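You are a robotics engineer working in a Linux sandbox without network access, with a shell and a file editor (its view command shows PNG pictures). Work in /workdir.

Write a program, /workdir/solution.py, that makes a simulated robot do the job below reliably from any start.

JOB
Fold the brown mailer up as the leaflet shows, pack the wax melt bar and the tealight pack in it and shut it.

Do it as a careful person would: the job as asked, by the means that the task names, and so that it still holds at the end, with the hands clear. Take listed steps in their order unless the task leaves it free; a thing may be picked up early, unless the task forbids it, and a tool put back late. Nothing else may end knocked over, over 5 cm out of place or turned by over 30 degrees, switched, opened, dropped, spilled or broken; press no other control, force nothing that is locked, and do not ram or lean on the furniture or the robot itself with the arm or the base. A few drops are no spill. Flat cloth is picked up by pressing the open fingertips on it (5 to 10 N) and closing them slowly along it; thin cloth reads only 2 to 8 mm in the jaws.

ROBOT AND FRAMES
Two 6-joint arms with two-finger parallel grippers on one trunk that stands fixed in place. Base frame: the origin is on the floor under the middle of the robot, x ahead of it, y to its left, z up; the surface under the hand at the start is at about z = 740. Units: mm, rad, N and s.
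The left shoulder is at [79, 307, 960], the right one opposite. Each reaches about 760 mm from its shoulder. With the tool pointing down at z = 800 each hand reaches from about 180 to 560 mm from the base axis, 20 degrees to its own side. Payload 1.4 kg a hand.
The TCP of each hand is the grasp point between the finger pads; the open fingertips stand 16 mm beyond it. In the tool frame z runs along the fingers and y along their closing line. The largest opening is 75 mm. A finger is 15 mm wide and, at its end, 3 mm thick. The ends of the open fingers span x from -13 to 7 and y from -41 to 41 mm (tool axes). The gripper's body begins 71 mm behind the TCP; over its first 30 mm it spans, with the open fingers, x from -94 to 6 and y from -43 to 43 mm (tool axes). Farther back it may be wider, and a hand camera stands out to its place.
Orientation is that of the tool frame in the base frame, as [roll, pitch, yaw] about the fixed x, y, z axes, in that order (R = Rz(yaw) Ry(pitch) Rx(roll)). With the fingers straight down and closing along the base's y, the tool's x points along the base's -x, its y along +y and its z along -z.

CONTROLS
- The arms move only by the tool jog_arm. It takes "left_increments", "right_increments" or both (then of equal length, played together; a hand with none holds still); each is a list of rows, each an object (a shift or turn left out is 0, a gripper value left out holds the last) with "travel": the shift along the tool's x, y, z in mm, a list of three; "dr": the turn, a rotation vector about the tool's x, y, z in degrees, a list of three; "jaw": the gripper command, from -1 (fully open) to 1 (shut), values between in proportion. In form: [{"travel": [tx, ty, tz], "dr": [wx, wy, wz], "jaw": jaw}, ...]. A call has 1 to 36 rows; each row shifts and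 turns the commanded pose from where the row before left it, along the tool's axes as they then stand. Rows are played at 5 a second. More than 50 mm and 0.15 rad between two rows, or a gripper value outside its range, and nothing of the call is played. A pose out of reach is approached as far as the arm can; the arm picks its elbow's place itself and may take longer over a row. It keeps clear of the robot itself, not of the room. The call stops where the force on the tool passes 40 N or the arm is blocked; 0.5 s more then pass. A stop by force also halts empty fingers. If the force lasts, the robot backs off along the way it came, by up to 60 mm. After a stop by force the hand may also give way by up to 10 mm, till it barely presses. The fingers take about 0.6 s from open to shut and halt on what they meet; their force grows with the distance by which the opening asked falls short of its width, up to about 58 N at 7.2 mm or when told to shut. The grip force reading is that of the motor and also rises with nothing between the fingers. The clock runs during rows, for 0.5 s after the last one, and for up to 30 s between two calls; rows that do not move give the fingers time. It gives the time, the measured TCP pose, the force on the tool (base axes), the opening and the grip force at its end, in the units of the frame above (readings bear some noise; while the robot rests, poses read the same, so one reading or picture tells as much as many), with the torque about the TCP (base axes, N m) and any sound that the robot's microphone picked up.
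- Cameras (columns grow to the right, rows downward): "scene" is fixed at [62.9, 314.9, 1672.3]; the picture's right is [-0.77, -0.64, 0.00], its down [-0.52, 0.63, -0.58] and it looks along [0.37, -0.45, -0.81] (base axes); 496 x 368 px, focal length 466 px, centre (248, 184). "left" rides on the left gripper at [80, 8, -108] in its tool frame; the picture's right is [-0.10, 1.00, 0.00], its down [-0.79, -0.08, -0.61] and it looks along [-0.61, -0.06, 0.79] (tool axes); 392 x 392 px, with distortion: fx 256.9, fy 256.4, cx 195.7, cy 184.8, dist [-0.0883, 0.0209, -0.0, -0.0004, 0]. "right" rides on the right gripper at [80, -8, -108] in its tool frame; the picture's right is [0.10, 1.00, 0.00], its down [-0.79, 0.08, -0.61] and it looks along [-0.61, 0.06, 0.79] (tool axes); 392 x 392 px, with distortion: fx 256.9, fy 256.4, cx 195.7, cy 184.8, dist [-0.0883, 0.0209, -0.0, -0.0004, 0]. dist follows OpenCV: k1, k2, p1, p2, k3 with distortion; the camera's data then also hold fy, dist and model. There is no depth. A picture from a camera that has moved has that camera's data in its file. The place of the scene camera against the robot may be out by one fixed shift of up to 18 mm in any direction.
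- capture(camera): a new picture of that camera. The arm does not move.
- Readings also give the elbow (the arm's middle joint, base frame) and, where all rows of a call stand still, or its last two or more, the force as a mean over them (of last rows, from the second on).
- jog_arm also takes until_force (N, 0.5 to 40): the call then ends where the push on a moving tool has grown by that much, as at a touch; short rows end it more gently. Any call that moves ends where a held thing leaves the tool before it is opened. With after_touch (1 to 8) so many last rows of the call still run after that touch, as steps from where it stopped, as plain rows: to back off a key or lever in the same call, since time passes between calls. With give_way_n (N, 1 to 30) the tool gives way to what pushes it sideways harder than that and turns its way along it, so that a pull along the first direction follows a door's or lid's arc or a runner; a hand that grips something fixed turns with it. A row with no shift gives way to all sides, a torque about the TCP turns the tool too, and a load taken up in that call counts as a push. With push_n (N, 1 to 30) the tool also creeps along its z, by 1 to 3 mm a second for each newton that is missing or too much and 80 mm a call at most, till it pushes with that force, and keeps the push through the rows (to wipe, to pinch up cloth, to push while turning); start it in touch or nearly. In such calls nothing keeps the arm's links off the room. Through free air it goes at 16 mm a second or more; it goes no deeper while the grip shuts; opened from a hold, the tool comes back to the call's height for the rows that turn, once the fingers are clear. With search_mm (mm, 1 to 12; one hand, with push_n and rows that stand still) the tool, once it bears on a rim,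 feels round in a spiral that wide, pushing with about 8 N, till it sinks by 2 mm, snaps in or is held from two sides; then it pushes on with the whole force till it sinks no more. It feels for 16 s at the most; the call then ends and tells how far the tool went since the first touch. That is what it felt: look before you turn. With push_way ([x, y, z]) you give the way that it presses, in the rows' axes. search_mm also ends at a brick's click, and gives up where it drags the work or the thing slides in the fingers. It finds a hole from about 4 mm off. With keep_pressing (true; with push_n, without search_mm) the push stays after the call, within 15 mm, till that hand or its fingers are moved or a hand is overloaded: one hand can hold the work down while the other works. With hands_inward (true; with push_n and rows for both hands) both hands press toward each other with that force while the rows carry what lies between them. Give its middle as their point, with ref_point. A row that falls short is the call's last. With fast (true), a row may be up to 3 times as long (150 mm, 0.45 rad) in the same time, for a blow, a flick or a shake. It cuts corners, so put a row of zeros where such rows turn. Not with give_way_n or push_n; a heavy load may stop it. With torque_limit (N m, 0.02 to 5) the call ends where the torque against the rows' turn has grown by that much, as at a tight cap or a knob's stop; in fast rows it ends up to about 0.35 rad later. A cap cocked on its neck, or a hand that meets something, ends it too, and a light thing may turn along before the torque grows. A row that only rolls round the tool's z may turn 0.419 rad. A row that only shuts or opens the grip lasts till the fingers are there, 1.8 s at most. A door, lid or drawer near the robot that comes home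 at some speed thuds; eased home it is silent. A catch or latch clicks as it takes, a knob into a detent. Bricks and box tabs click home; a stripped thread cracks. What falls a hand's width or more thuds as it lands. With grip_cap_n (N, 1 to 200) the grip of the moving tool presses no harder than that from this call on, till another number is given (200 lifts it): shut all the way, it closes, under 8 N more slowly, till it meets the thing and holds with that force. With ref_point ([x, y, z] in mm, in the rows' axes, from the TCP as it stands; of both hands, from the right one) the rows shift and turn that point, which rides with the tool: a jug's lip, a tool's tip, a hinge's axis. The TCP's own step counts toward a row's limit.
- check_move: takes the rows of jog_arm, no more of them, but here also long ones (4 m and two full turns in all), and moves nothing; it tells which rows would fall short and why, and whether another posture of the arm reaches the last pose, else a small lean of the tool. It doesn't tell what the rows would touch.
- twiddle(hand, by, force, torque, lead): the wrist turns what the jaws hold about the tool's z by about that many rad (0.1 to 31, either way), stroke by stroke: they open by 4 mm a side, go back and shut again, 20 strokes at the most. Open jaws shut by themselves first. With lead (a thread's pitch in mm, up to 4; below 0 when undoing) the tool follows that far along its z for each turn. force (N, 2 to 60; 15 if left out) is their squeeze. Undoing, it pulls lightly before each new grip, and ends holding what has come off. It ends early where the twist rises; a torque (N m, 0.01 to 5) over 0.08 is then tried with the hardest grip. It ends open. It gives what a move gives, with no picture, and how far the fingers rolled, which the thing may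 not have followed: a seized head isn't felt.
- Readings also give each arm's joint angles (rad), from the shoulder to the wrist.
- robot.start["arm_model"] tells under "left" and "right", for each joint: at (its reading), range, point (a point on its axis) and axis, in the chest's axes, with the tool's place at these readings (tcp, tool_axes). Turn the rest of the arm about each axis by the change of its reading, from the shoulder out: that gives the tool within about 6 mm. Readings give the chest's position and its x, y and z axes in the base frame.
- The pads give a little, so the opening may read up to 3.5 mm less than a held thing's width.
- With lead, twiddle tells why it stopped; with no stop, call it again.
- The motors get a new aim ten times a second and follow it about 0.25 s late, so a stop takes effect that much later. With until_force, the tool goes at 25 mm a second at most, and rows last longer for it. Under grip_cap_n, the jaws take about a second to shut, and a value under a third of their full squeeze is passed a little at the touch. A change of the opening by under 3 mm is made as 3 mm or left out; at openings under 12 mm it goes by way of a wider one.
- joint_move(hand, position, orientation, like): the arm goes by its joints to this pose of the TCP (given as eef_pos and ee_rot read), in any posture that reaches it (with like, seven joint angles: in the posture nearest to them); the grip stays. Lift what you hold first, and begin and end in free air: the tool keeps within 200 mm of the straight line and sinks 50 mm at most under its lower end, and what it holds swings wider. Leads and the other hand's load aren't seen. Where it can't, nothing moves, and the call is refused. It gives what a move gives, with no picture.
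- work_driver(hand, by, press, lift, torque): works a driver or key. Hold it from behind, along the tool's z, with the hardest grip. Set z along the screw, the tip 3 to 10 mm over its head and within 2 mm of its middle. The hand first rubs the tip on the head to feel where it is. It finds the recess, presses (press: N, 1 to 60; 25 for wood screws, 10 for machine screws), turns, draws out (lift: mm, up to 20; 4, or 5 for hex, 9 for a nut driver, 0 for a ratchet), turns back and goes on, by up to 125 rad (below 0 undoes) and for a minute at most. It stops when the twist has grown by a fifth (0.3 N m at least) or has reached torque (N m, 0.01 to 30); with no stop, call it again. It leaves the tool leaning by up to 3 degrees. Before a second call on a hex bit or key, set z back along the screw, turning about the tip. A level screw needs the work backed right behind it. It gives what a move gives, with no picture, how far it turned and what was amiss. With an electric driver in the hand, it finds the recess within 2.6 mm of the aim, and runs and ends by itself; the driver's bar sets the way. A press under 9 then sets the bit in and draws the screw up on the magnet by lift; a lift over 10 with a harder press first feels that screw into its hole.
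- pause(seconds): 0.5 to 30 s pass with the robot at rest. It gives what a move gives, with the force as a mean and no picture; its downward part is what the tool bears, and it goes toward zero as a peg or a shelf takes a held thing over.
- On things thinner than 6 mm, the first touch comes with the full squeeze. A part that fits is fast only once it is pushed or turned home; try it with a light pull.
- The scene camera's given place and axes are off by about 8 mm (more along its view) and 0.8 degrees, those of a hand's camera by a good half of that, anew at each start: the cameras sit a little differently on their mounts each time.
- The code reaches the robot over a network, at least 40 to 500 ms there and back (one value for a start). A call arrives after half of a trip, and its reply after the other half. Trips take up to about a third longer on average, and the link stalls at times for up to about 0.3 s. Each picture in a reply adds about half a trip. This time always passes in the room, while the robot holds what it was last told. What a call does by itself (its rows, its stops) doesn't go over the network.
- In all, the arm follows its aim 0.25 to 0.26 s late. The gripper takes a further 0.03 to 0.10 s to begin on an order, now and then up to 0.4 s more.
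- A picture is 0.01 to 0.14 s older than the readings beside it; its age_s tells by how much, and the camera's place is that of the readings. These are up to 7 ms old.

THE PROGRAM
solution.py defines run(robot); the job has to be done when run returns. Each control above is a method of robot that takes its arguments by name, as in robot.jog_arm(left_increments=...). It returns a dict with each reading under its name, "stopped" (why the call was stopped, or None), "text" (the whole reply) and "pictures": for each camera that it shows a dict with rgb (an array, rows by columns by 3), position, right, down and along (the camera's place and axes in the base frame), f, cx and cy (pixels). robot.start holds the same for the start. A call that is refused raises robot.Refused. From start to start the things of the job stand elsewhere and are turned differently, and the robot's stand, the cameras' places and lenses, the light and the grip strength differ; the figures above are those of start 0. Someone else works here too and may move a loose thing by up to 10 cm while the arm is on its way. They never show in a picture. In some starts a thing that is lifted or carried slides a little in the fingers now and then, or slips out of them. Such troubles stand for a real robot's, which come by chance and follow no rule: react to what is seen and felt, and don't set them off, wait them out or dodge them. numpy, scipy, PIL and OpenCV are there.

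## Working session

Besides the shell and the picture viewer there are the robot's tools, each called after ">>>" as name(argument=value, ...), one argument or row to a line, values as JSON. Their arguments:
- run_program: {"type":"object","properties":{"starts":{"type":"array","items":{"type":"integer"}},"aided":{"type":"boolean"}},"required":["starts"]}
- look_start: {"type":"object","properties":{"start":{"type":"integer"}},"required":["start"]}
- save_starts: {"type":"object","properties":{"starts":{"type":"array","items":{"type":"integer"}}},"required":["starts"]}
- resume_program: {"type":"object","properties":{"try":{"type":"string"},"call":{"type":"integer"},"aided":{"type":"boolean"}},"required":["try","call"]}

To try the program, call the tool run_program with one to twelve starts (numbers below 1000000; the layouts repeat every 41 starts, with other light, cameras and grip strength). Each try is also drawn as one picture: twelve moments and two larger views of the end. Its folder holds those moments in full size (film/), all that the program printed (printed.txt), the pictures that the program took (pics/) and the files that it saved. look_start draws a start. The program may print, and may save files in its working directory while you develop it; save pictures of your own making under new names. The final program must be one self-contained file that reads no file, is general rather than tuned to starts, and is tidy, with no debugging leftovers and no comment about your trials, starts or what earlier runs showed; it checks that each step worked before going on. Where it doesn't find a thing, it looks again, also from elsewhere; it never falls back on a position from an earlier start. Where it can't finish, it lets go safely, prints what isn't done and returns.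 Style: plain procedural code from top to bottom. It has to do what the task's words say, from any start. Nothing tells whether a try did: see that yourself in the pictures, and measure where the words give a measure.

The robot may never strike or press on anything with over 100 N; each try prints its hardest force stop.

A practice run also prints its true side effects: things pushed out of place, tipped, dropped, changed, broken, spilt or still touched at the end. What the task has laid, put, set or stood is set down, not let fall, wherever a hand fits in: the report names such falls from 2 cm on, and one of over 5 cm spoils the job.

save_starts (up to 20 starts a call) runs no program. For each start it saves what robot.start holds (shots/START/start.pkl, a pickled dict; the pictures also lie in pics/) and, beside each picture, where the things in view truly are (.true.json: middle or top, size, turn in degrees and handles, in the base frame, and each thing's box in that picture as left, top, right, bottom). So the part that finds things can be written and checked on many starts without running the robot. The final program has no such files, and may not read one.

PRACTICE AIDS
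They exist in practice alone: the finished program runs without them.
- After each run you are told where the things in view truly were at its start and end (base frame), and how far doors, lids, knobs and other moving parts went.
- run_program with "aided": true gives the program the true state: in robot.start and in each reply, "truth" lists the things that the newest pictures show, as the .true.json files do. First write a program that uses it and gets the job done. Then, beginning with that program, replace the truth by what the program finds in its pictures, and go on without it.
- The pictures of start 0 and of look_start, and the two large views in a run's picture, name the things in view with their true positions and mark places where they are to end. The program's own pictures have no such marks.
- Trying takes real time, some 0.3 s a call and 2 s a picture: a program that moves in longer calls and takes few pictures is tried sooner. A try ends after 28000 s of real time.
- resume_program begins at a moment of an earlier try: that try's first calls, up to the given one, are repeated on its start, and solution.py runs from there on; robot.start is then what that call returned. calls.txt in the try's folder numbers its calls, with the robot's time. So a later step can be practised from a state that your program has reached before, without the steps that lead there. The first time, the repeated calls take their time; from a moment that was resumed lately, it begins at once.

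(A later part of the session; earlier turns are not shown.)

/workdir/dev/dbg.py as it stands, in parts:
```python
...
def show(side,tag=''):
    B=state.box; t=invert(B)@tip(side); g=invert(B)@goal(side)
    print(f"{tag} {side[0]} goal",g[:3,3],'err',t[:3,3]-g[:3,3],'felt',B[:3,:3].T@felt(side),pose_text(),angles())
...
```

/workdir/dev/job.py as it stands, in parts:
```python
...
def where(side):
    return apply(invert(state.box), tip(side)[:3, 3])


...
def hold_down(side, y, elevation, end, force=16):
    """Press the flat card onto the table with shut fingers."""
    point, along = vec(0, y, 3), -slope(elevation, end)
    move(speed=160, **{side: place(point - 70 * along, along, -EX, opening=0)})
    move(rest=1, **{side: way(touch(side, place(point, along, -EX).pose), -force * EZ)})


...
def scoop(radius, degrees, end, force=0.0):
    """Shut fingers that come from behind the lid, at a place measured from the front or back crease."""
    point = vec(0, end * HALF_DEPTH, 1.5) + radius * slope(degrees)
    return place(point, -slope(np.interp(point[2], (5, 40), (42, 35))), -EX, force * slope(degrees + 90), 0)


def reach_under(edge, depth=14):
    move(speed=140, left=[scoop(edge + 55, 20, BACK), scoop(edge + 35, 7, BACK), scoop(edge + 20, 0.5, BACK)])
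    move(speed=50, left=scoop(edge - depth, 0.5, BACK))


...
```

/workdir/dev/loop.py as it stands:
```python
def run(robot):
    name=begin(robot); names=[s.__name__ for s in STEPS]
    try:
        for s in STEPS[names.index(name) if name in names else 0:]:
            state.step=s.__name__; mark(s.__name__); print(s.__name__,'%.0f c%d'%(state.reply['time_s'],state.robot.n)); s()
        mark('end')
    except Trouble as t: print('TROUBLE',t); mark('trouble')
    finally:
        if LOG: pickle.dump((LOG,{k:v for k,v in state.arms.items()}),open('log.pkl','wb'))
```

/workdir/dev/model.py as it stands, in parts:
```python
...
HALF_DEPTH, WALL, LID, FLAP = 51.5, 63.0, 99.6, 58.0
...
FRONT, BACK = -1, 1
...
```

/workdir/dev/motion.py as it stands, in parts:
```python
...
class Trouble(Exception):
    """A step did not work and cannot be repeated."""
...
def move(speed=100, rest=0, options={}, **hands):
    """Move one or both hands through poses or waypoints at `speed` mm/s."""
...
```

>>> run_program(
  starts=[35,1,8,12],
  aided=true,
)

```text
start 35: the program ran to its end; ended at 224 s after 102 calls; force stops 0; side effects: order box back is still touched; picture: runs/087_start35/film.png
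truly, at the start (base frame, mm): brown mailer middle [486.0, 11.0, 741.0], turned -92.0 degrees; wax melt bar middle [470.0, 294.0, 749.0], turned -107.0 degrees; brown mailer inside top [490.0, 10.0, 743.0], turned -92.0 degrees; tealight pack middle [482.0, -339.0, 749.0], turned -95.0 degrees; brown mailer left front ear middle [407.0, 120.0, 741.0], turned to -0.0 degrees (shut 90.0, open 0.0); brown mailer front wall middle [403.0, 13.0, 741.0], turned to 0.0 degrees (shut 90.0, open 0.0); brown mailer left outer wall middle [489.0, 130.0, 741.0], turned to -0.0 degrees (shut 90.0, open 0.0); brown mailer left wall top middle [490.0, 165.0, 741.0], turned to -0.0 degrees (shut 90.0, open 0.0); brown mailer left inner wall middle [491.0, 199.0, 741.0], turned to -0.0 degrees (shut 90.0, open 0.0); brown mailer right front ear middle [401.0, -95.0, 741.0], turned to -0.0 degrees (shut 90.0, open 0.0); brown mailer left back ear middle [570.0, 116.0, 741.0], turned to 0.0 degrees (shut 90.0, open 0.0); brown mailer back wall middle [569.0, 8.0, 741.0], turned to -0.0 degrees (shut 90.0, open 0.0); brown mailer right outer wall middle [482.0, -109.0, 741.0], turned to -0.0 degrees (shut 90.0, open 0.0); brown mailer right wall top middle [481.0, -144.0, 741.0], turned to -0.0 degrees (shut 90.0, open 0.0); brown mailer right back ear middle [564.0, -99.0, 741.0], turned to 0.0 degrees (shut 90.0, open 0.0); brown mailer right inner wall middle [480.0, -178.0, 741.0], turned to -0.0 degrees (shut 90.0, open 0.0)
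truly, at the end (base frame, mm): brown mailer middle [419.0, -137.0, 748.0], turned 10.0 degrees; wax melt bar middle [470.0, 294.0, 749.0], turned -107.0 degrees; brown mailer inside top [419.0, -133.0, 749.0], turned 10.0 degrees; brown mailer back wall middle [406.0, -59.0, 756.0], turned to 34.4 degrees (shut 90.0, open 0.0); brown mailer lid middle [393.0, 15.0, 787.0], turned to -8.8 degrees (shut 90.0, open 0.0); brown mailer front wall middle [433.0, -216.0, 767.0], turned to 17.2 degrees (shut 90.0, open 0.0); brown mailer left back ear middle [300.0, -79.0, 755.0], turned to -1.4 degrees (shut 90.0, open 0.0); brown mailer left lid wing middle [294.0, -3.0, 786.0], turned to -0.3 degrees (shut 90.0, open 0.0); brown mailer right back ear middle [512.0, -42.0, 755.0], turned to -1.4 degrees (shut 90.0, open 0.0); brown mailer left outer wall middle [301.0, -158.0, 748.0], turned to 0.2 degrees (shut 90.0, open 0.0); brown mailer tuck flap middle [385.0, 60.0, 830.0], turned to 73.6 degrees (shut 90.0, open 0.0); brown mailer right outer wall middle [537.0, -117.0, 748.0], turned to 0.2 degrees (shut 90.0, open 0.0); brown mailer right lid wing middle [491.0, 32.0, 787.0], turned to 0.1 degrees (shut 90.0, open 0.0); brown mailer left front ear middle [327.0, -233.0, 767.0], turned to 0.1 degrees (shut 90.0, open 0.0); brown mailer right front ear middle [539.0, -196.0, 767.0], turned to 0.3 degrees (shut 90.0, open 0.0); brown mailer right wall top middle [572.0, -111.0, 748.0], turned to -0.1 degrees (shut 90.0, open 0.0)
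truly, parts that move: brown mailer left front ear turns from 90 (shut) to 0 (open) degrees: -0 at the start, -0 to 0.1 on the way, 0.1 at the end; brown mailer front wall turns from 90 (shut) to 0 (open) degrees: 0 at the start, 0 to 46.8 on the way, 17.2 at the end; brown mailer left outer wall turns from 90 (shut) to 0 (open) degrees: -0 at the start, -0 to 2.3 on the way, 0.2 at the end; brown mailer left wall top turns from 90 (shut) to 0 (open) degrees: -0 at the start, -0.1 to -0 on the way, -0.1 at the end; brown mailer left inner wall turns from 90 (shut) to 0 (open) degrees: -0 at the start, -0 to -0 on the way, -0 at the end; brown mailer right front ear turns from 90 (shut) to 0 (open) degrees: -0 at the start, -0 to 0.3 on the way, 0.3 at the end; brown mailer left back ear turns from 90 (shut) to 0 (open) degrees: 0 at the start, -1.6 to 0.1 on the way, -1.4 at the end; brown mailer back wall turns from 90 (shut) to 0 (open) degrees: -0 at the start, -0 to 112.4 on the way, 34.4 at the end
.19, 2.31, -1.5, 3.07, 2.02]
STOP right hand out of reach, approached as far as the arm can: row 1 (row 1: the arm would meet the robot's body; short by 3.0 mm and 0.07 rad)
    .peak [420 -143 y10] back=26 flap=74 lid=-9
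IK right miss 2 lean 63 [0.94, 1.17, 2.32, -1.5, 3.07, 2.02]
IK right miss 2 lean 64 [0.96, 1.15, 2.31, -1.5, 3.07, 2.02]
IK right miss 2 lean 65 [0.99, 1.14, 2.29, -1.5, 3.07, 2.02]
IK right miss 2 lean 66 [1.01, 1.15, 2.26, -1.5, 3.07, 2.02]
IK right miss 2 lean 67 [1.04, 1.19, 2.21, -1.5, 3.07, 2.02]
IK right miss 2 lean 68 [1.06, 1.23, 2.15, -1.5, 3.07, 2.02]
STOP right hand out of reach, approached as far as the arm can: row 1 (row 1: the arm would meet the robot's body; short by 3.0 mm and 0.07 rad)
STOP left hand out of reach, approached as far as the arm can: row 4 (row 4: the arm can't take that pose from this posture; short by 13.0 mm and 0.017 rad)
IK right miss 0 lean 7 [1.1, 0.78, 2.68, -1.3, 2.7, 2.02]
STOP right hand out of reach, approached as far as the arm can: row 2 (row 2: the arm would meet the robot's body; short by 34.0 mm and 0.052 rad)
  L8 c94 q0.18* [419 -138 y10 t1] back=29 | d[-1 4 -180] | front~84 back~-1 lid~-2 flap~66
raise_back_wall 207 c94
IK right miss 1 lean 73 [1.09, 0.92, 2.29, -1.5, 3.07, 2.02]
IK right miss 2 lean 81 [0.96, 0.96, 2.41, -1.5, 3.07, 2.02]
IK left miss 19 lean 108 [1.2, 1.42, 0.42, -0.04, 2.58, 2.02]
IK left miss 61 lean 126 [1.13, 1.53, 0.42, -0.04, 2.1, 2.02]
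STOP right hand out of reach, approached as far as the arm can: row 1 (row 1: the arm would meet the robot's body; short by 11.0 mm and 0.07 rad)
IK right miss 2 lean 81 [0.95, 1.06, 2.36, -1.5, 3.07, 2.02]
STOP right hand out of reach, approached as far as the arm can: row 1 (row 1: the arm would meet the robot's body; short by 13.0 mm and 0.035 rad)
IK right miss 2 lean 81 [0.9, 1.24, 2.28, -1.5, 3.07, 2.02]
STOP right hand out of reach, approached as far as the arm can: row 1 (row 1: the arm would meet the robot's body; short by 14.0 mm and 0.035 rad)
IK right miss 2 lean 82 [0.9, 1.31, 2.23, -1.5, 3.07, 2.02]
STOP right hand out of reach, approached as far as the arm can: row 1 (row 1: the arm would meet the robot's body; short by 9.0 mm and 0.017 rad)
STOP right hand out of reach, approached as far as the arm can: row 1 (row 1: the arm would meet the robot's body; short by 31.0 mm and 0.122 rad)
  L9 c102 q-0.01* [419 -137 y10 t7] back=34 | front~78 back~0 lid~-1 flap~61
TROUBLE the mailer is not to be seen as it should be

start 1: the program ran to its end; ended at 383 s after 184 calls; force stops 0; side effects: none; picture: runs/087_start1/film.png
truly, at the start (base frame, mm): brown mailer middle [310.0, -194.0, 741.0], turned -85.0 degrees; wax melt bar middle [412.0, 173.0, 749.0], turned -110.0 degrees; brown mailer inside top [314.0, -194.0, 743.0], turned -85.0 degrees; tealight pack middle [425.0, -410.0, 749.0], turned -106.0 degrees; brown mailer right wall top middle [323.0, -348.0, 741.0], turned to -0.0 degrees (shut 90.0, open 0.0); brown mailer right outer wall middle [320.0, -314.0, 741.0], turned to -0.0 degrees (shut 90.0, open 0.0); brown mailer right inner wall middle [325.0, -382.0, 741.0], turned to -0.0 degrees (shut 90.0, open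 0.0); brown mailer right back ear middle [400.0, -295.0, 741.0], turned to 0.0 degrees (shut 90.0, open 0.0); brown mailer right front ear middle [238.0, -308.0, 741.0], turned to -0.0 degrees (shut 90.0, open 0.0); brown mailer right lid wing middle [482.0, -281.0, 741.0], turned to 0.0 degrees (shut 90.0, open 0.0); brown mailer back wall middle [393.0, -188.0, 741.0], turned to -0.0 degrees (shut 90.0, open 0.0); brown mailer front wall middle [228.0, -201.0, 741.0], turned to 0.0 degrees (shut 90.0, open 0.0); lavender pane middle [553.0, 370.0, 807.0], turned -90.0 degrees; brown mailer lid middle [474.0, -181.0, 741.0], turned to -0.0 degrees (shut 90.0, open 0.0); heather pane middle [553.0, 495.0, 807.0], turned -90.0 degrees; brown mailer left back ear middle [383.0, -80.0, 741.0], turned to 0.0 degrees (shut 90.0, open 0.0)
truly, at the end (base frame, mm): brown mailer middle [433.0, -128.0, 780.0], turned -91.0 degrees; wax melt bar middle [413.0, 173.0, 749.0], turned -110.0 degrees; brown mailer inside top [437.0, -128.0, 778.0], turned -91.0 degrees; tealight pack middle [503.0, -396.0, 749.0], turned -113.0 degrees; brown mailer right back ear middle [497.0, -217.0, 764.0], turned to 80.4 degrees (shut 90.0, open 0.0); brown mailer right front ear middle [435.0, -215.0, 826.0], turned to 84.3 degrees (shut 90.0, open 0.0); brown mailer left inner wall middle [487.0, 32.0, 826.0], turned to 1.2 degrees (shut 90.0, open 0.0); brown mailer left wall top middle [469.0, 9.0, 810.0], turned to 1.2 degrees (shut 90.0, open 0.0); brown mailer right outer wall middle [432.0, -248.0, 780.0], turned to 0.1 degrees (shut 90.0, open 0.0); brown mailer left outer wall middle [451.0, -17.0, 794.0], turned to 43.3 degrees (shut 90.0, open 0.0); brown mailer right wall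 top middle [432.0, -283.0, 781.0], turned to -0.0 degrees (shut 90.0, open 0.0); brown mailer right lid wing middle [579.0, -230.0, 743.0], turned to 0.9 degrees (shut 90.0, open 0.0); brown mailer front wall middle [420.0, -127.0, 841.0], turned to 83.9 degrees (shut 90.0, open 0.0); brown mailer back wall middle [500.0, -129.0, 742.0], turned to 48.0 degrees (shut 90.0, open 0.0); brown mailer left front ear middle [437.0, -39.0, 826.0], turned to 79.3 degrees (shut 90.0, open 0.0); brown mailer right inner wall middle [431.0, -317.0, 781.0], turned to 0.0 degrees (shut 90.0, open 0.0)
truly, parts that move: brown mailer right wall top turns from 90 (shut) to 0 (open) degrees: -0 at the start, -0.1 to -0 on the way, -0 at the end; brown mailer right outer wall turns from 90 (shut) to 0 (open) degrees: -0 at the start, -0 to 7.8 on the way, 0.1 at the end; brown mailer right inner wall turns from 90 (shut) to 0 (open) degrees: -0 at the start, -0 to 0.1 on the way, 0 at the end; brown mailer right back ear turns from 90 (shut) to 0 (open) degrees: 0 at the start, -1.8 to 137.4 on the way, 80.4 at the end; brown mailer right front ear turns from 90 (shut) to 0 (open) degrees: -0 at the start, -14.4 to 143.8 on the way, 84.3 at the end; brown mailer right lid wing turns from 90 (shut) to 0 (open) degrees: 0 at the start, 0 to 1 on the way, 0.9 at the end; brown mailer back wall turns from 90 (shut) to 0 (open) degrees: -0 at the start, -0 to 103.6 on the way, 48 at the end; brown mailer front wall turns from 90 (shut) to 0 (open) degrees: 0 at the start, 0 to 141.9 on the way, 83.9 at the end
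survey 0 c0
  L0 c4 q0.66* [310 -194 y-85] 
bring_blank 2 c4
  L1 c10 q0.63 [321 -186 y-74]  | d[3 -6 1]
  L2 c16 q0.68 [366 -177 y-44]  | d[4 -7 2]
  L3 c22 q0.74 [390 -188 y-3] 
lift_lid 54 c22
  L4 c25 q0.72 [390 -188 y-3] 
  L5 c45 q0.80 [390 -189 y-3] back=6
crease_flap 90 c45
    .peak [391 -188 y-3 t6] flap=114
  L6 c63 q0.70 [391 -189 y-3] flap=65
start_front_crease 121 c63
  L7 c76 q0.63 [390 -186 y-3 t6] front=35
raise_front_wall 152 c76
    .peak [390 -186 y-3] front=142 lfe=-14 rfe=-14
  L8 c91 q0.73 [387 -182 y-4 t8] front=83 lfe=-1 rfe=-1
raise_back_wall 182 c91
  L9 c98 q0.64 [387 -183 y-4] 
    .peak [388 -184 y-5] back=104 front=82
  L10 c110 q0.60 [387 -185 y-5] back=56
turn_mailer 216 c110
  L11 c113 q0.52 [387 -185 y-5] 
  L12 c122 q0.62 [410 -124 y-63] back=51
  L13 c125 q0.64 [410 -124 y-63] 
fold_right_ears 251 c128
  L14 c131 q0.71 [419 -124 y-90] 
    .peak [419 -124 y-90] rfe=144
  L15 c137 q0.70 [419 -124 y-90] rfe=84
    .peak [419 -124 y-90] back=42 rbe=137
  L16 c143 q0.66 [419 -124 y-90] rbe=81
change_hands 289 c143
  L17 c147 q0.53 [419 -124 y-90] 
fold_left_ears 308 c151
  L18 c154 q0.60 [419 -124 y-90] 
    .peak [419 -125 y-90] lfe=136
  L19 c160 q0.57 [419 -125 y-90] lfe=79
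    .peak [420 -125 y-90] back=46 lbe=140
  L20 c166 q0.62 [420 -125 y-90] lbe=82
raise_left_side 349 c166
    .tipped [419 -129 y-90 t8] ro=8
  L21 c174 q0.59 [414 -128 y-92] lo=47 ro=1
  L22 c180 q0.59 [414 -128 y-91] front=84 lo=43
square_back_wall 373 c180
IK right miss 7 lean 11 [0.17, 1.16, 0.42, 1.5, 1.62, 0.33]
  L23 c184 q-0.14* [433 -128 y-91 t48] back=48 | d[-15 1 -0]
TROUBLE the mailer is not to be seen as it should be

start 8: the program ran to its end; ended at 133 s after 71 calls; force stops 0; side effects: order box flap is still touched; picture: runs/087_start8/film.png
truly, at the start (base frame, mm): brown mailer middle [450.0, 124.0, 741.0], turned -66.0 degrees; wax melt bar middle [454.0, 403.0, 749.0], turned -87.0 degrees; brown mailer inside top [454.0, 125.0, 743.0], turned -66.0 degrees; tealight pack middle [427.0, -265.0, 749.0], turned -88.0 degrees; brown mailer right front ear middle [419.0, -8.0, 741.0], turned to -0.0 degrees (shut 90.0, open 0.0); brown mailer front wall middle [375.0, 90.0, 741.0], turned to 0.0 degrees (shut 90.0, open 0.0); brown mailer right outer wall middle [499.0, 14.0, 741.0], turned to -0.0 degrees (shut 90.0, open 0.0); brown mailer right wall top middle [513.0, -18.0, 741.0], turned to -0.0 degrees (shut 90.0, open 0.0); brown mailer left front ear middle [332.0, 189.0, 741.0], turned to -0.0 degrees (shut 90.0, open 0.0); brown mailer right inner wall middle [527.0, -49.0, 741.0], turned to -0.0 degrees (shut 90.0, open 0.0); brown mailer left outer wall middle [402.0, 233.0, 741.0], turned to -0.0 degrees (shut 90.0, open 0.0); brown mailer right back ear middle [568.0, 58.0, 741.0], turned to 0.0 degrees (shut 90.0, open 0.0); brown mailer left inner wall middle [374.0, 296.0, 741.0], turned to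 -0.0 degrees (shut 90.0, open 0.0); brown mailer back wall middle [526.0, 157.0, 741.0], turned to -0.0 degrees (shut 90.0, open 0.0); brown mailer left wall top middle [387.0, 265.0, 741.0], turned to -0.0 degrees (shut 90.0, open 0.0); brown mailer left back ear middle [481.0, 255.0, 741.0], turned to 0.0 degrees (shut 90.0, open 0.0)
truly, at the end (base frame, mm): brown mailer middle [418.0, -42.0, 741.0], turned 8.0 degrees; brown mailer inside top [418.0, -38.0, 743.0], turned 8.0 degrees; tealight pack middle [427.0, -265.0, 749.0], turned -88.0 degrees; brown mailer tuck flap middle [401.0, 89.0, 890.0], turned to 83.6 degrees (shut 90.0, open 0.0); brown mailer front wall middle [429.0, -123.0, 749.0], turned to 13.5 degrees (shut 90.0, open 0.0); brown mailer lid middle [402.0, 76.0, 832.0], turned to -6.6 degrees (shut 90.0, open 0.0); brown mailer right lid wing middle [502.0, 89.0, 832.0], turned to 0.1 degrees (shut 90.0, open 0.0); brown mailer right front ear middle [535.0, -108.0, 749.0], turned to 0.1 degrees (shut 90.0, open 0.0); brown mailer left lid wing middle [303.0, 63.0, 832.0], turned to 0.1 degrees (shut 90.0, open 0.0); brown mailer left front ear middle [322.0, -136.0, 749.0], turned to 0.2 degrees (shut 90.0, open 0.0); brown mailer back wall middle [409.0, 26.0, 768.0], turned to 56.1 degrees (shut 90.0, open 0.0); brown mailer right outer wall middle [537.0, -26.0, 742.0], turned to 0.5 degrees (shut 90.0, open 0.0); brown mailer left outer wall middle [299.0, -58.0, 742.0], turned to 0.4 degrees (shut 90.0, open 0.0); brown mailer right back ear middle [516.0, 40.0, 766.0], turned to -1.4 degrees (shut 90.0, open 0.0); brown mailer left back ear middle [302.0, 12.0, 766.0], turned to -1.4 degrees (shut 90.0, open 0.0); brown mailer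 right wall top middle [572.0, -22.0, 742.0], turned to 0.0 degrees (shut 90.0, open 0.0)
truly, parts that move: brown mailer right front ear turns from 90 (shut) to 0 (open) degrees: -0 at the start, -0 to 0.1 on the way, 0.1 at the end; brown mailer front wall turns from 90 (shut) to 0 (open) degrees: 0 at the start, 0 to 40.5 on the way, 13.5 at the end; brown mailer right outer wall turns from 90 (shut) to 0 (open) degrees: -0 at the start, -0 to 2.3 on the way, 0.5 at the end; brown mailer right wall top turns from 90 (shut) to 0 (open) degrees: -0 at the start, -0 to -0 on the way, 0 at the end; brown mailer left front ear turns from 90 (shut) to 0 (open) degrees: -0 at the start, -0 to 0.2 on the way, 0.2 at the end; brown mailer right inner wall turns from 90 (shut) to 0 (open) degrees: -0 at the start, -0 to -0 on the way, 0 at the end; brown mailer left outer wall turns from 90 (shut) to 0 (open) degrees: -0 at the start, -0 to 2.3 on the way, 0.4 at the end; brown mailer right back ear turns from 90 (shut) to 0 (open) degrees: 0 at the start, -1.6 to 0.4 on the way, -1.4 at the end
survey 0 c0
  L0 c4 q0.73* [450 124 y-66]  | d[6 -5 -0]
bring_blank 3 c4
  L1 c10 q0.68 [358 8 y-28] 
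  L2 c16 q0.65 [412 2 y7] 
lift_lid 41 c16
  L3 c19 q0.64 [412 2 y7] 
  L4 c39 q0.69 [413 1 y7] back=6
crease_flap 75 c39
    .peak [414 0 y6 t7] flap=114
  L5 c57 q0.62 [414 -1 y6] flap=64
start_front_crease 103 c57
  L6 c71 q0.08* [418 -42 y8] back=56 flap=84 front=14 lid=-7 | back~12 lid~3 flap~63
TROUBLE the mailer is not to be seen as it should be

start 12: the program ran to its end; ended at 138 s after 71 calls; force stops 0; side effects: order box flap is still touched; picture: runs/087_start12/film.png
truly, at the start (base frame, mm): brown mailer middle [361.0, -154.0, 741.0], turned -60.0 degrees; wax melt bar middle [349.0, 264.0, 749.0], turned -127.0 degrees; brown mailer inside top [364.0, -152.0, 743.0], turned -60.0 degrees; tealight pack middle [375.0, -413.0, 749.0], turned -87.0 degrees; brown mailer left inner wall middle [268.0, 10.0, 741.0], turned to -0.0 degrees (shut 90.0, open 0.0); brown mailer left wall top middle [285.0, -19.0, 741.0], turned to -0.0 degrees (shut 90.0, open 0.0); brown mailer left outer wall middle [302.0, -50.0, 741.0], turned to -0.0 degrees (shut 90.0, open 0.0); brown mailer left back ear middle [379.0, -20.0, 741.0], turned to 0.0 degrees (shut 90.0, open 0.0); brown mailer left front ear middle [237.0, -101.0, 741.0], turned to -0.0 degrees (shut 90.0, open 0.0); brown mailer right front ear middle [343.0, -288.0, 741.0], turned to -0.0 degrees (shut 90.0, open 0.0); brown mailer front wall middle [289.0, -195.0, 741.0], turned to 0.0 degrees (shut 90.0, open 0.0); brown mailer left lid wing middle [454.0, 14.0, 741.0], turned to 0.0 degrees (shut 90.0, open 0.0); brown mailer right outer wall middle [420.0, -259.0, 741.0], turned to -0.0 degrees (shut 90.0, open 0.0); brown mailer right wall top middle [437.0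, -289.0, 741.0], turned to -0.0 degrees (shut 90.0, open 0.0); brown mailer right inner wall middle [454.0, -318.0, 741.0], turned to -0.0 degrees (shut 90.0, open 0.0); brown mailer back wall middle [433.0, -113.0, 741.0], turned to -0.0 degrees (shut 90.0, open 0.0)
truly, at the end (base frame, mm): brown mailer middle [402.0, -142.0, 741.0], turned 2.0 degrees; wax melt bar middle [349.0, 264.0, 749.0], turned -127.0 degrees; brown mailer inside top [402.0, -138.0, 743.0], turned 2.0 degrees; tealight pack middle [375.0, -413.0, 749.0], turned -87.0 degrees; brown mailer tuck flap middle [399.0, -48.0, 903.0], turned to 86.4 degrees (shut 90.0, open 0.0); brown mailer lid middle [399.0, -44.0, 844.0], turned to -0.1 degrees (shut 90.0, open 0.0); brown mailer front wall middle [405.0, -224.0, 750.0], turned to 15.0 degrees (shut 90.0, open 0.0); brown mailer left lid wing middle [299.0, -47.0, 844.0], turned to 0.0 degrees (shut 90.0, open 0.0); brown mailer right lid wing middle [499.0, -41.0, 844.0], turned to 0.1 degrees (shut 90.0, open 0.0); brown mailer right front ear middle [512.0, -219.0, 749.0], turned to 0.1 degrees (shut 90.0, open 0.0); brown mailer left front ear middle [297.0, -226.0, 750.0], turned to 0.5 degrees (shut 90.0, open 0.0); brown mailer back wall middle [400.0, -78.0, 770.0], turned to 65.6 degrees (shut 90.0, open 0.0); brown mailer left back ear middle [293.0, -81.0, 769.0], turned to -1.4 degrees (shut 90.0, open 0.0); brown mailer right back ear middle [507.0, -74.0, 769.0], turned to -1.4 degrees (shut 90.0, open 0.0); brown mailer right outer wall middle [522.0, -138.0, 742.0], turned to 0.8 degrees (shut 90.0, open 0.0); brown mailer left outer wall middle [282.0, -146.0, 742.0], turned to 0.5 degrees (shut 90.0, open 0.0)
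truly, parts that move: brown mailer left inner wall turns from 90 (shut) to 0 (open) degrees: -0 at the start, -0 to -0 on the way, -0 at the end; brown mailer left wall top turns from 90 (shut) to 0 (open) degrees: -0 at the start, -0 to -0 on the way, -0 at the end; brown mailer left outer wall turns from 90 (shut) to 0 (open) degrees: -0 at the start, -0 to 2.4 on the way, 0.5 at the end; brown mailer left back ear turns from 90 (shut) to 0 (open) degrees: 0 at the start, -1.6 to 0 on the way, -1.4 at the end; brown mailer left front ear turns from 90 (shut) to 0 (open) degrees: -0 at the start, -0 to 0.6 on the way, 0.5 at the end; brown mailer right front ear turns from 90 (shut) to 0 (open) degrees: -0 at the start, -0 to 0.1 on the way, 0.1 at the end; brown mailer front wall turns from 90 (shut) to 0 (open) degrees: 0 at the start, 0 to 43.8 on the way, 15 at the end; brown mailer left lid wing turns from 90 (shut) to 0 (open) degrees: 0 at the start, 0 to 0 on the way, 0 at the end
survey 0 c0
  L0 c4 q0.81* [361 -154 y-60]  | d[8 2 -0]
bring_blank 2 c4
  L1 c10 q0.61 [374 -150 y-25] 
  L2 c16 q0.69 [403 -139 y4] 
lift_lid 41 c16
  L3 c19 q0.73 [403 -139 y4] 
  L4 c39 q0.78 [403 -139 y4] back=7
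crease_flap 77 c39
    .peak [402 -140 y3 t1] back=1 flap=114
  L5 c57 q0.65 [402 -140 y3] back=5 flap=64
start_front_crease 107 c57
  L6 c71 q-0.13* [402 -142 y2] back=66 flap=86 front=15 | d[-18 8 -0] | back~13 lid~6 flap~63
TROUBLE the mailer is not to be seen as it should be
```

```bash
cd /workdir/runs/087_start12; ls; ls film | head -20; sed -n 56,75p calls.txt | cut -c1-150; grep -v '^IK' ../087_start35/printed.txt | head -24 | cut -c1-160
```

```text
calls.txt
film
film.png
log.pkl
marks.pkl
pics
printed.txt
solution.py
00_0s.png
01_23s.png
02_36s.png
03_46s.png
04_58s.png
05_70s.png
06_75s.png
07_87s.png
08_100s.png
09_114s.png
10_130s.png
11_138s.png
56 106.8 s capture
57 107.0 s capture
58 110.7 s jog_arm
59 112.2 s jog_arm
60 113.7 s jog_arm
61 114.9 s jog_arm
62 117.3 s jog_arm
63 118.9 s jog_arm
64 123.2 s jog_arm
65 126.1 s jog_arm
66 130.5 s jog_arm
67 132.9 s jog_arm
68 136.6 s jog_arm
69 136.8 s capture
70 137.0 s capture
71 137.8 s capture
survey 0 c0
  L0 c4 q0.78* [486 11 y-92] 
bring_blank 3 c4
  L1 c10 q0.66 [379 -57 y-63] 
  L2 c16 q0.54 [384 -86 y-20] 
  L3 c22 q0.58 [406 -90 y6] 
lift_lid 53 c22
  L4 c25 q0.66 [406 -90 y6] 
  L5 c45 q0.73 [407 -91 y6] back=7
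crease_flap 91 c45
    .peak [408 -90 y6 t7] flap=117
  L6 c63 q0.66 [408 -91 y6] flap=66
start_front_crease 122 c63
  L7 c77 q0.20* [414 -131 y6] back=57 flap=86 front=17 lid=-6 | d[-1 1 -180] | front~70 back~12 lid~0 flap~66
raise_front_wall 153 c77
STOP right hand out of reach, approached as far as the arm can: row 25 (row 25: the arm would meet the robot's body; short by 3.0 mm and 0.087 rad)
STOP right hand out of reach, approached as far as the arm can: row 1 (row 1: the arm would meet the robot's body; short by 5.0 mm and 0.052 rad)
STOP right hand out of reach, approached as far as the arm can: row 1 (row 1: the arm would meet the robot's body; short by 3.0 mm and 0.07 rad)
STOP right hand out of reach, approached as far as the arm can: row 1 (row 1: the arm would meet the robot's body; short by 3.0 mm and 0.07 rad)
    .peak [420 -143 y10] back=26 flap=74 lid=-9
STOP right hand out of reach, approached as far as the arm can: row 1 (row 1: the arm would meet the robot's body; short by 3.0 mm and 0.07 rad)
STOP left hand out of reach, approached as far as the arm can: row 4 (row 4: the arm can't take that pose from this posture; short by 13.0 mm and 0.017 rad)
STOP right hand out of reach, approached as far as the arm can: row 2 (row 2: the arm would meet the robot's body; short by 34.0 mm and 0.052 rad)
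  L8 c94 q0.18* [419 -138 y10 t1] back=29 | d[-1 4 -180] | front~84 back~-1 lid~-2 flap~66
```

View /workdir/runs/087_start12/film.png

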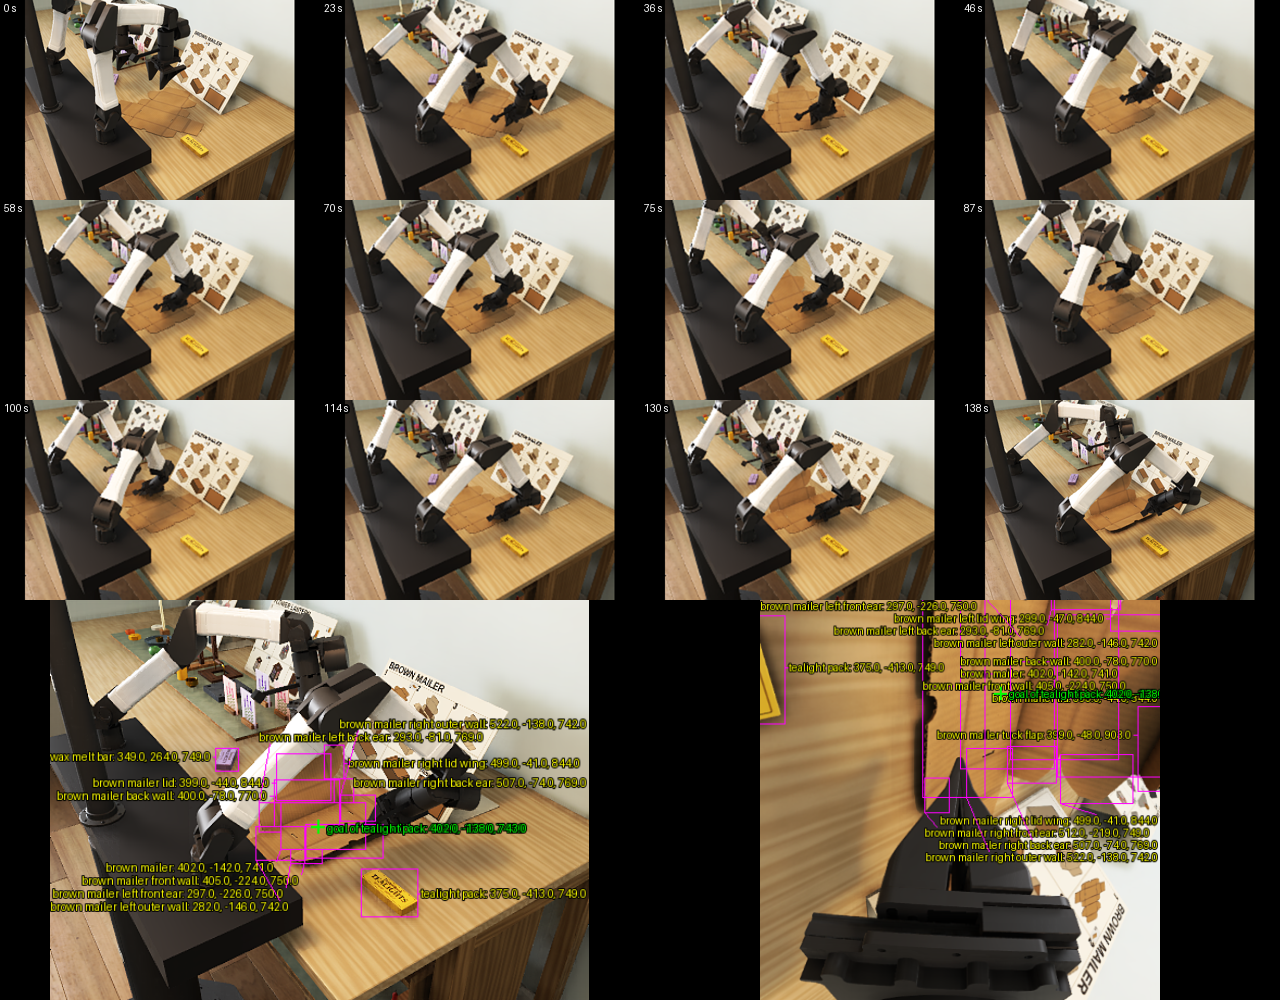

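```bash
cd /workdir/dev; cat > exp.py <<'P'
def start_front_crease():
    hold_down("right", -78, 50, FRONT); show("right")
    reach_under(WALL + LID)
    for radius, degrees, force in ((245, 10, 1), (240, 22, 1), (225, 35, 1), (190, 48, 1), (160,53,1.2), (130, 58, 1.5), (105,61,2),(82, 64, 2.5),(80,80,3)):
        move(speed=110, left=scoop(radius, degrees, FRONT, force)); show("left",'%d %d'%(radius,degrees)); print('     r',where('right'))
    raise Trouble('end')
STEPS=[start_front_crease]
P
cat > X <<'P'
#!/bin/bash
cd /workdir/dev; ./b.sh -r "$1" "$2" motion.py model.py see.py track.py dbg.py job.py exp.py loop.py; python3 -c "compile(open('../solution.py').read(),'s','exec')"
P
chmod +x X; ./X 087_start12 start_front_crease
```

```text
resume 087_start12 call 57
```

>>> resume_program(
  try="087_start12",
  call=57,
  aided=true,
)

```text
start 12: the program ran to its end; ended at 130 s after 15 calls; force stops 0; side effects: order box is still touched; order box front is still touched; picture: runs/088_start12/film.png
truly, at the start (base frame, mm): brown mailer middle [361.0, -154.0, 741.0], turned -60.0 degrees; wax melt bar middle [349.0, 264.0, 749.0], turned -127.0 degrees; brown mailer inside top [364.0, -152.0, 743.0], turned -60.0 degrees; tealight pack middle [375.0, -413.0, 749.0], turned -87.0 degrees; brown mailer left inner wall middle [268.0, 10.0, 741.0], turned to -0.0 degrees (shut 90.0, open 0.0); brown mailer left wall top middle [285.0, -19.0, 741.0], turned to -0.0 degrees (shut 90.0, open 0.0); brown mailer left outer wall middle [302.0, -50.0, 741.0], turned to -0.0 degrees (shut 90.0, open 0.0); brown mailer left back ear middle [379.0, -20.0, 741.0], turned to 0.0 degrees (shut 90.0, open 0.0); brown mailer left front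 ear middle [237.0, -101.0, 741.0], turned to -0.0 degrees (shut 90.0, open 0.0); brown mailer right front ear middle [343.0, -288.0, 741.0], turned to -0.0 degrees (shut 90.0, open 0.0); brown mailer front wall middle [289.0, -195.0, 741.0], turned to 0.0 degrees (shut 90.0, open 0.0); brown mailer left lid wing middle [454.0, 14.0, 741.0], turned to 0.0 degrees (shut 90.0, open 0.0); brown mailer right outer wall middle [420.0, -259.0, 741.0], turned to -0.0 degrees (shut 90.0, open 0.0); brown mailer right wall top middle [437.0, -289.0, 741.0], turned to -0.0 degrees (shut 90.0, open 0.0); brown mailer right inner wall middle [454.0, -318.0, 741.0], turned to -0.0 degrees (shut 90.0, open 0.0); brown mailer back wall middle [433.0, -113.0, 741.0], turned to -0.0 degrees (shut 90.0, open 0.0)
truly, at the end (base frame, mm): brown mailer middle [404.0, -184.0, 793.0], turned 3.0 degrees; wax melt bar middle [349.0, 264.0, 749.0], turned -127.0 degrees; brown mailer inside top [404.0, -185.0, 797.0], turned 3.0 degrees; tealight pack middle [375.0, -413.0, 749.0], turned -87.0 degrees; brown mailer front wall middle [406.0, -221.0, 741.0], turned to 82.8 degrees (shut 90.0, open 0.0); brown mailer back wall middle [404.0, -179.0, 875.0], turned to 9.9 degrees (shut 90.0, open 0.0); brown mailer right front ear middle [513.0, -215.0, 742.0], turned to 0.0 degrees (shut 90.0, open 0.0); brown mailer right back ear middle [511.0, -174.0, 874.0], turned to 0.0 degrees (shut 90.0, open 0.0); brown mailer left front ear middle [299.0, -226.0, 741.0], turned to 0.0 degrees (shut 90.0, open 0.0); brown mailer left back ear middle [297.0, -184.0, 874.0], turned to 0.0 degrees (shut 90.0, open 0.0); brown mailer lid middle [404.0, -183.0, 957.0], turned to 0.3 degrees (shut 90.0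, open 0.0); brown mailer right outer wall middle [524.0, -179.0, 793.0], turned to 2.4 degrees (shut 90.0, open 0.0); brown mailer left outer wall middle [284.0, -191.0, 793.0], turned to 2.4 degrees (shut 90.0, open 0.0); brown mailer right lid wing middle [504.0, -178.0, 956.0], turned to 0.1 degrees (shut 90.0, open 0.0); brown mailer right wall top middle [559.0, -179.0, 793.0], turned to -1.1 degrees (shut 90.0, open 0.0); brown mailer left lid wing middle [304.0, -188.0, 956.0], turned to 0.0 degrees (shut 90.0, open 0.0)
truly, parts that move: brown mailer left inner wall turns from 90 (shut) to 0 (open) degrees: -0 at the start, -0 to -0 on the way, -0 at the end; brown mailer left wall top turns from 90 (shut) to 0 (open) degrees: -0 at the start, -0 to -0 on the way, -0 at the end; brown mailer left outer wall turns from 90 (shut) to 0 (open) degrees: -0 at the start, -0 to 2.6 on the way, 2.4 at the end; brown mailer left back ear turns from 90 (shut) to 0 (open) degrees: 0 at the start, 0 to 0 on the way, 0 at the end; brown mailer left front ear turns from 90 (shut) to 0 (open) degrees: -0 at the start, -0 to 0.6 on the way, 0 at the end; brown mailer right front ear turns from 90 (shut) to 0 (open) degrees: -0 at the start, -0 to 0.1 on the way, 0 at the end; brown mailer front wall turns from 90 (shut) to 0 (open) degrees: 0 at the start, 0 to 82.8 on the way, 82.8 at the end; brown mailer left lid wing turns from 90 (shut) to 0 (open) degrees: 0 at the start, 0 to 0 on the way, 0 at the end
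start_front_crease 107 c57
 r goal [ -0.4 -75.9   3.3] err [-0.6 -1.9 -2.6] felt [  0.4   1.9 -16.7] [402 -139 y3] back=5 flap=64
245 10 l goal [  0.  189.8  44. ] err [ 1.4  4.2 -1.9] felt [ 0.1 -1.9  1.3] [402 -139 y3 t1] back=14 lid=3
     r [ -1.  -77.8   0.7]
240 22 l goal [ -0.  171.   91.4] err [ 2.3  1.4 -0.3] felt [-1.  -2.5 -2. ] [402 -139 y3 t6] back=23 front=6 lid=7
     r [ -1.  -77.8   0.7]
225 35 l goal [ -0.  132.8 130.6] err [ 0.8  2.9 -1.5] felt [-0.4 -3.5 -1.7] [402 -141 y3 t17] back=25 front=17
     r [ -1.  -77.8   0.8]
190 48 l goal [ -0.   75.6 142.7] err [0.7 0.1 4.8] felt [ 0.8 -4.2 -1.8] [402 -148 y3 t35] front=35 lo=2 ro=2
     r [ -1.  -77.8   0.8]
160 53 l goal [ -0.   44.8 129.3] err [1.7 0.  8.4] felt [ 0.7 -4.6 -1.7] [403 -154 y3 t46] back=21 front=45 lid=1
     r [ -1.  -77.8   0.8]
130 58 l goal [ -0.   17.4 111.7] err [  2.1 -11.   41.8] felt [ 1.3 -5.1 -5.6] [403 -163 y3 t58] back=26 front=58
     r [ -0.9 -77.9   0.7]
105 61 l goal [-0.  -0.6 93.3] err [ 2.1 -4.1 13. ] felt [ 0.6 -4.3 -1.6] [403 -167 y3 t63] back=12 front=62
     r [ -1.  -77.8   0.8]
82 64 l goal [ -0.  -15.6  75.2] err [  2.3 -12.9  29.8] felt [ 1.  -3.8 -2.5] [404 -177 y3 t75] back=10 front=75
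     r [ -0.9 -77.8   0.7]
80 80 l goal [ -0.  -37.6  80.3] err [ 3. -6. 14.] felt [-0.4 -3.1 -2.3] [404 -184 y3 t83] front=83
     r [ -1.  -77.8   0.6]
TROUBLE end
```

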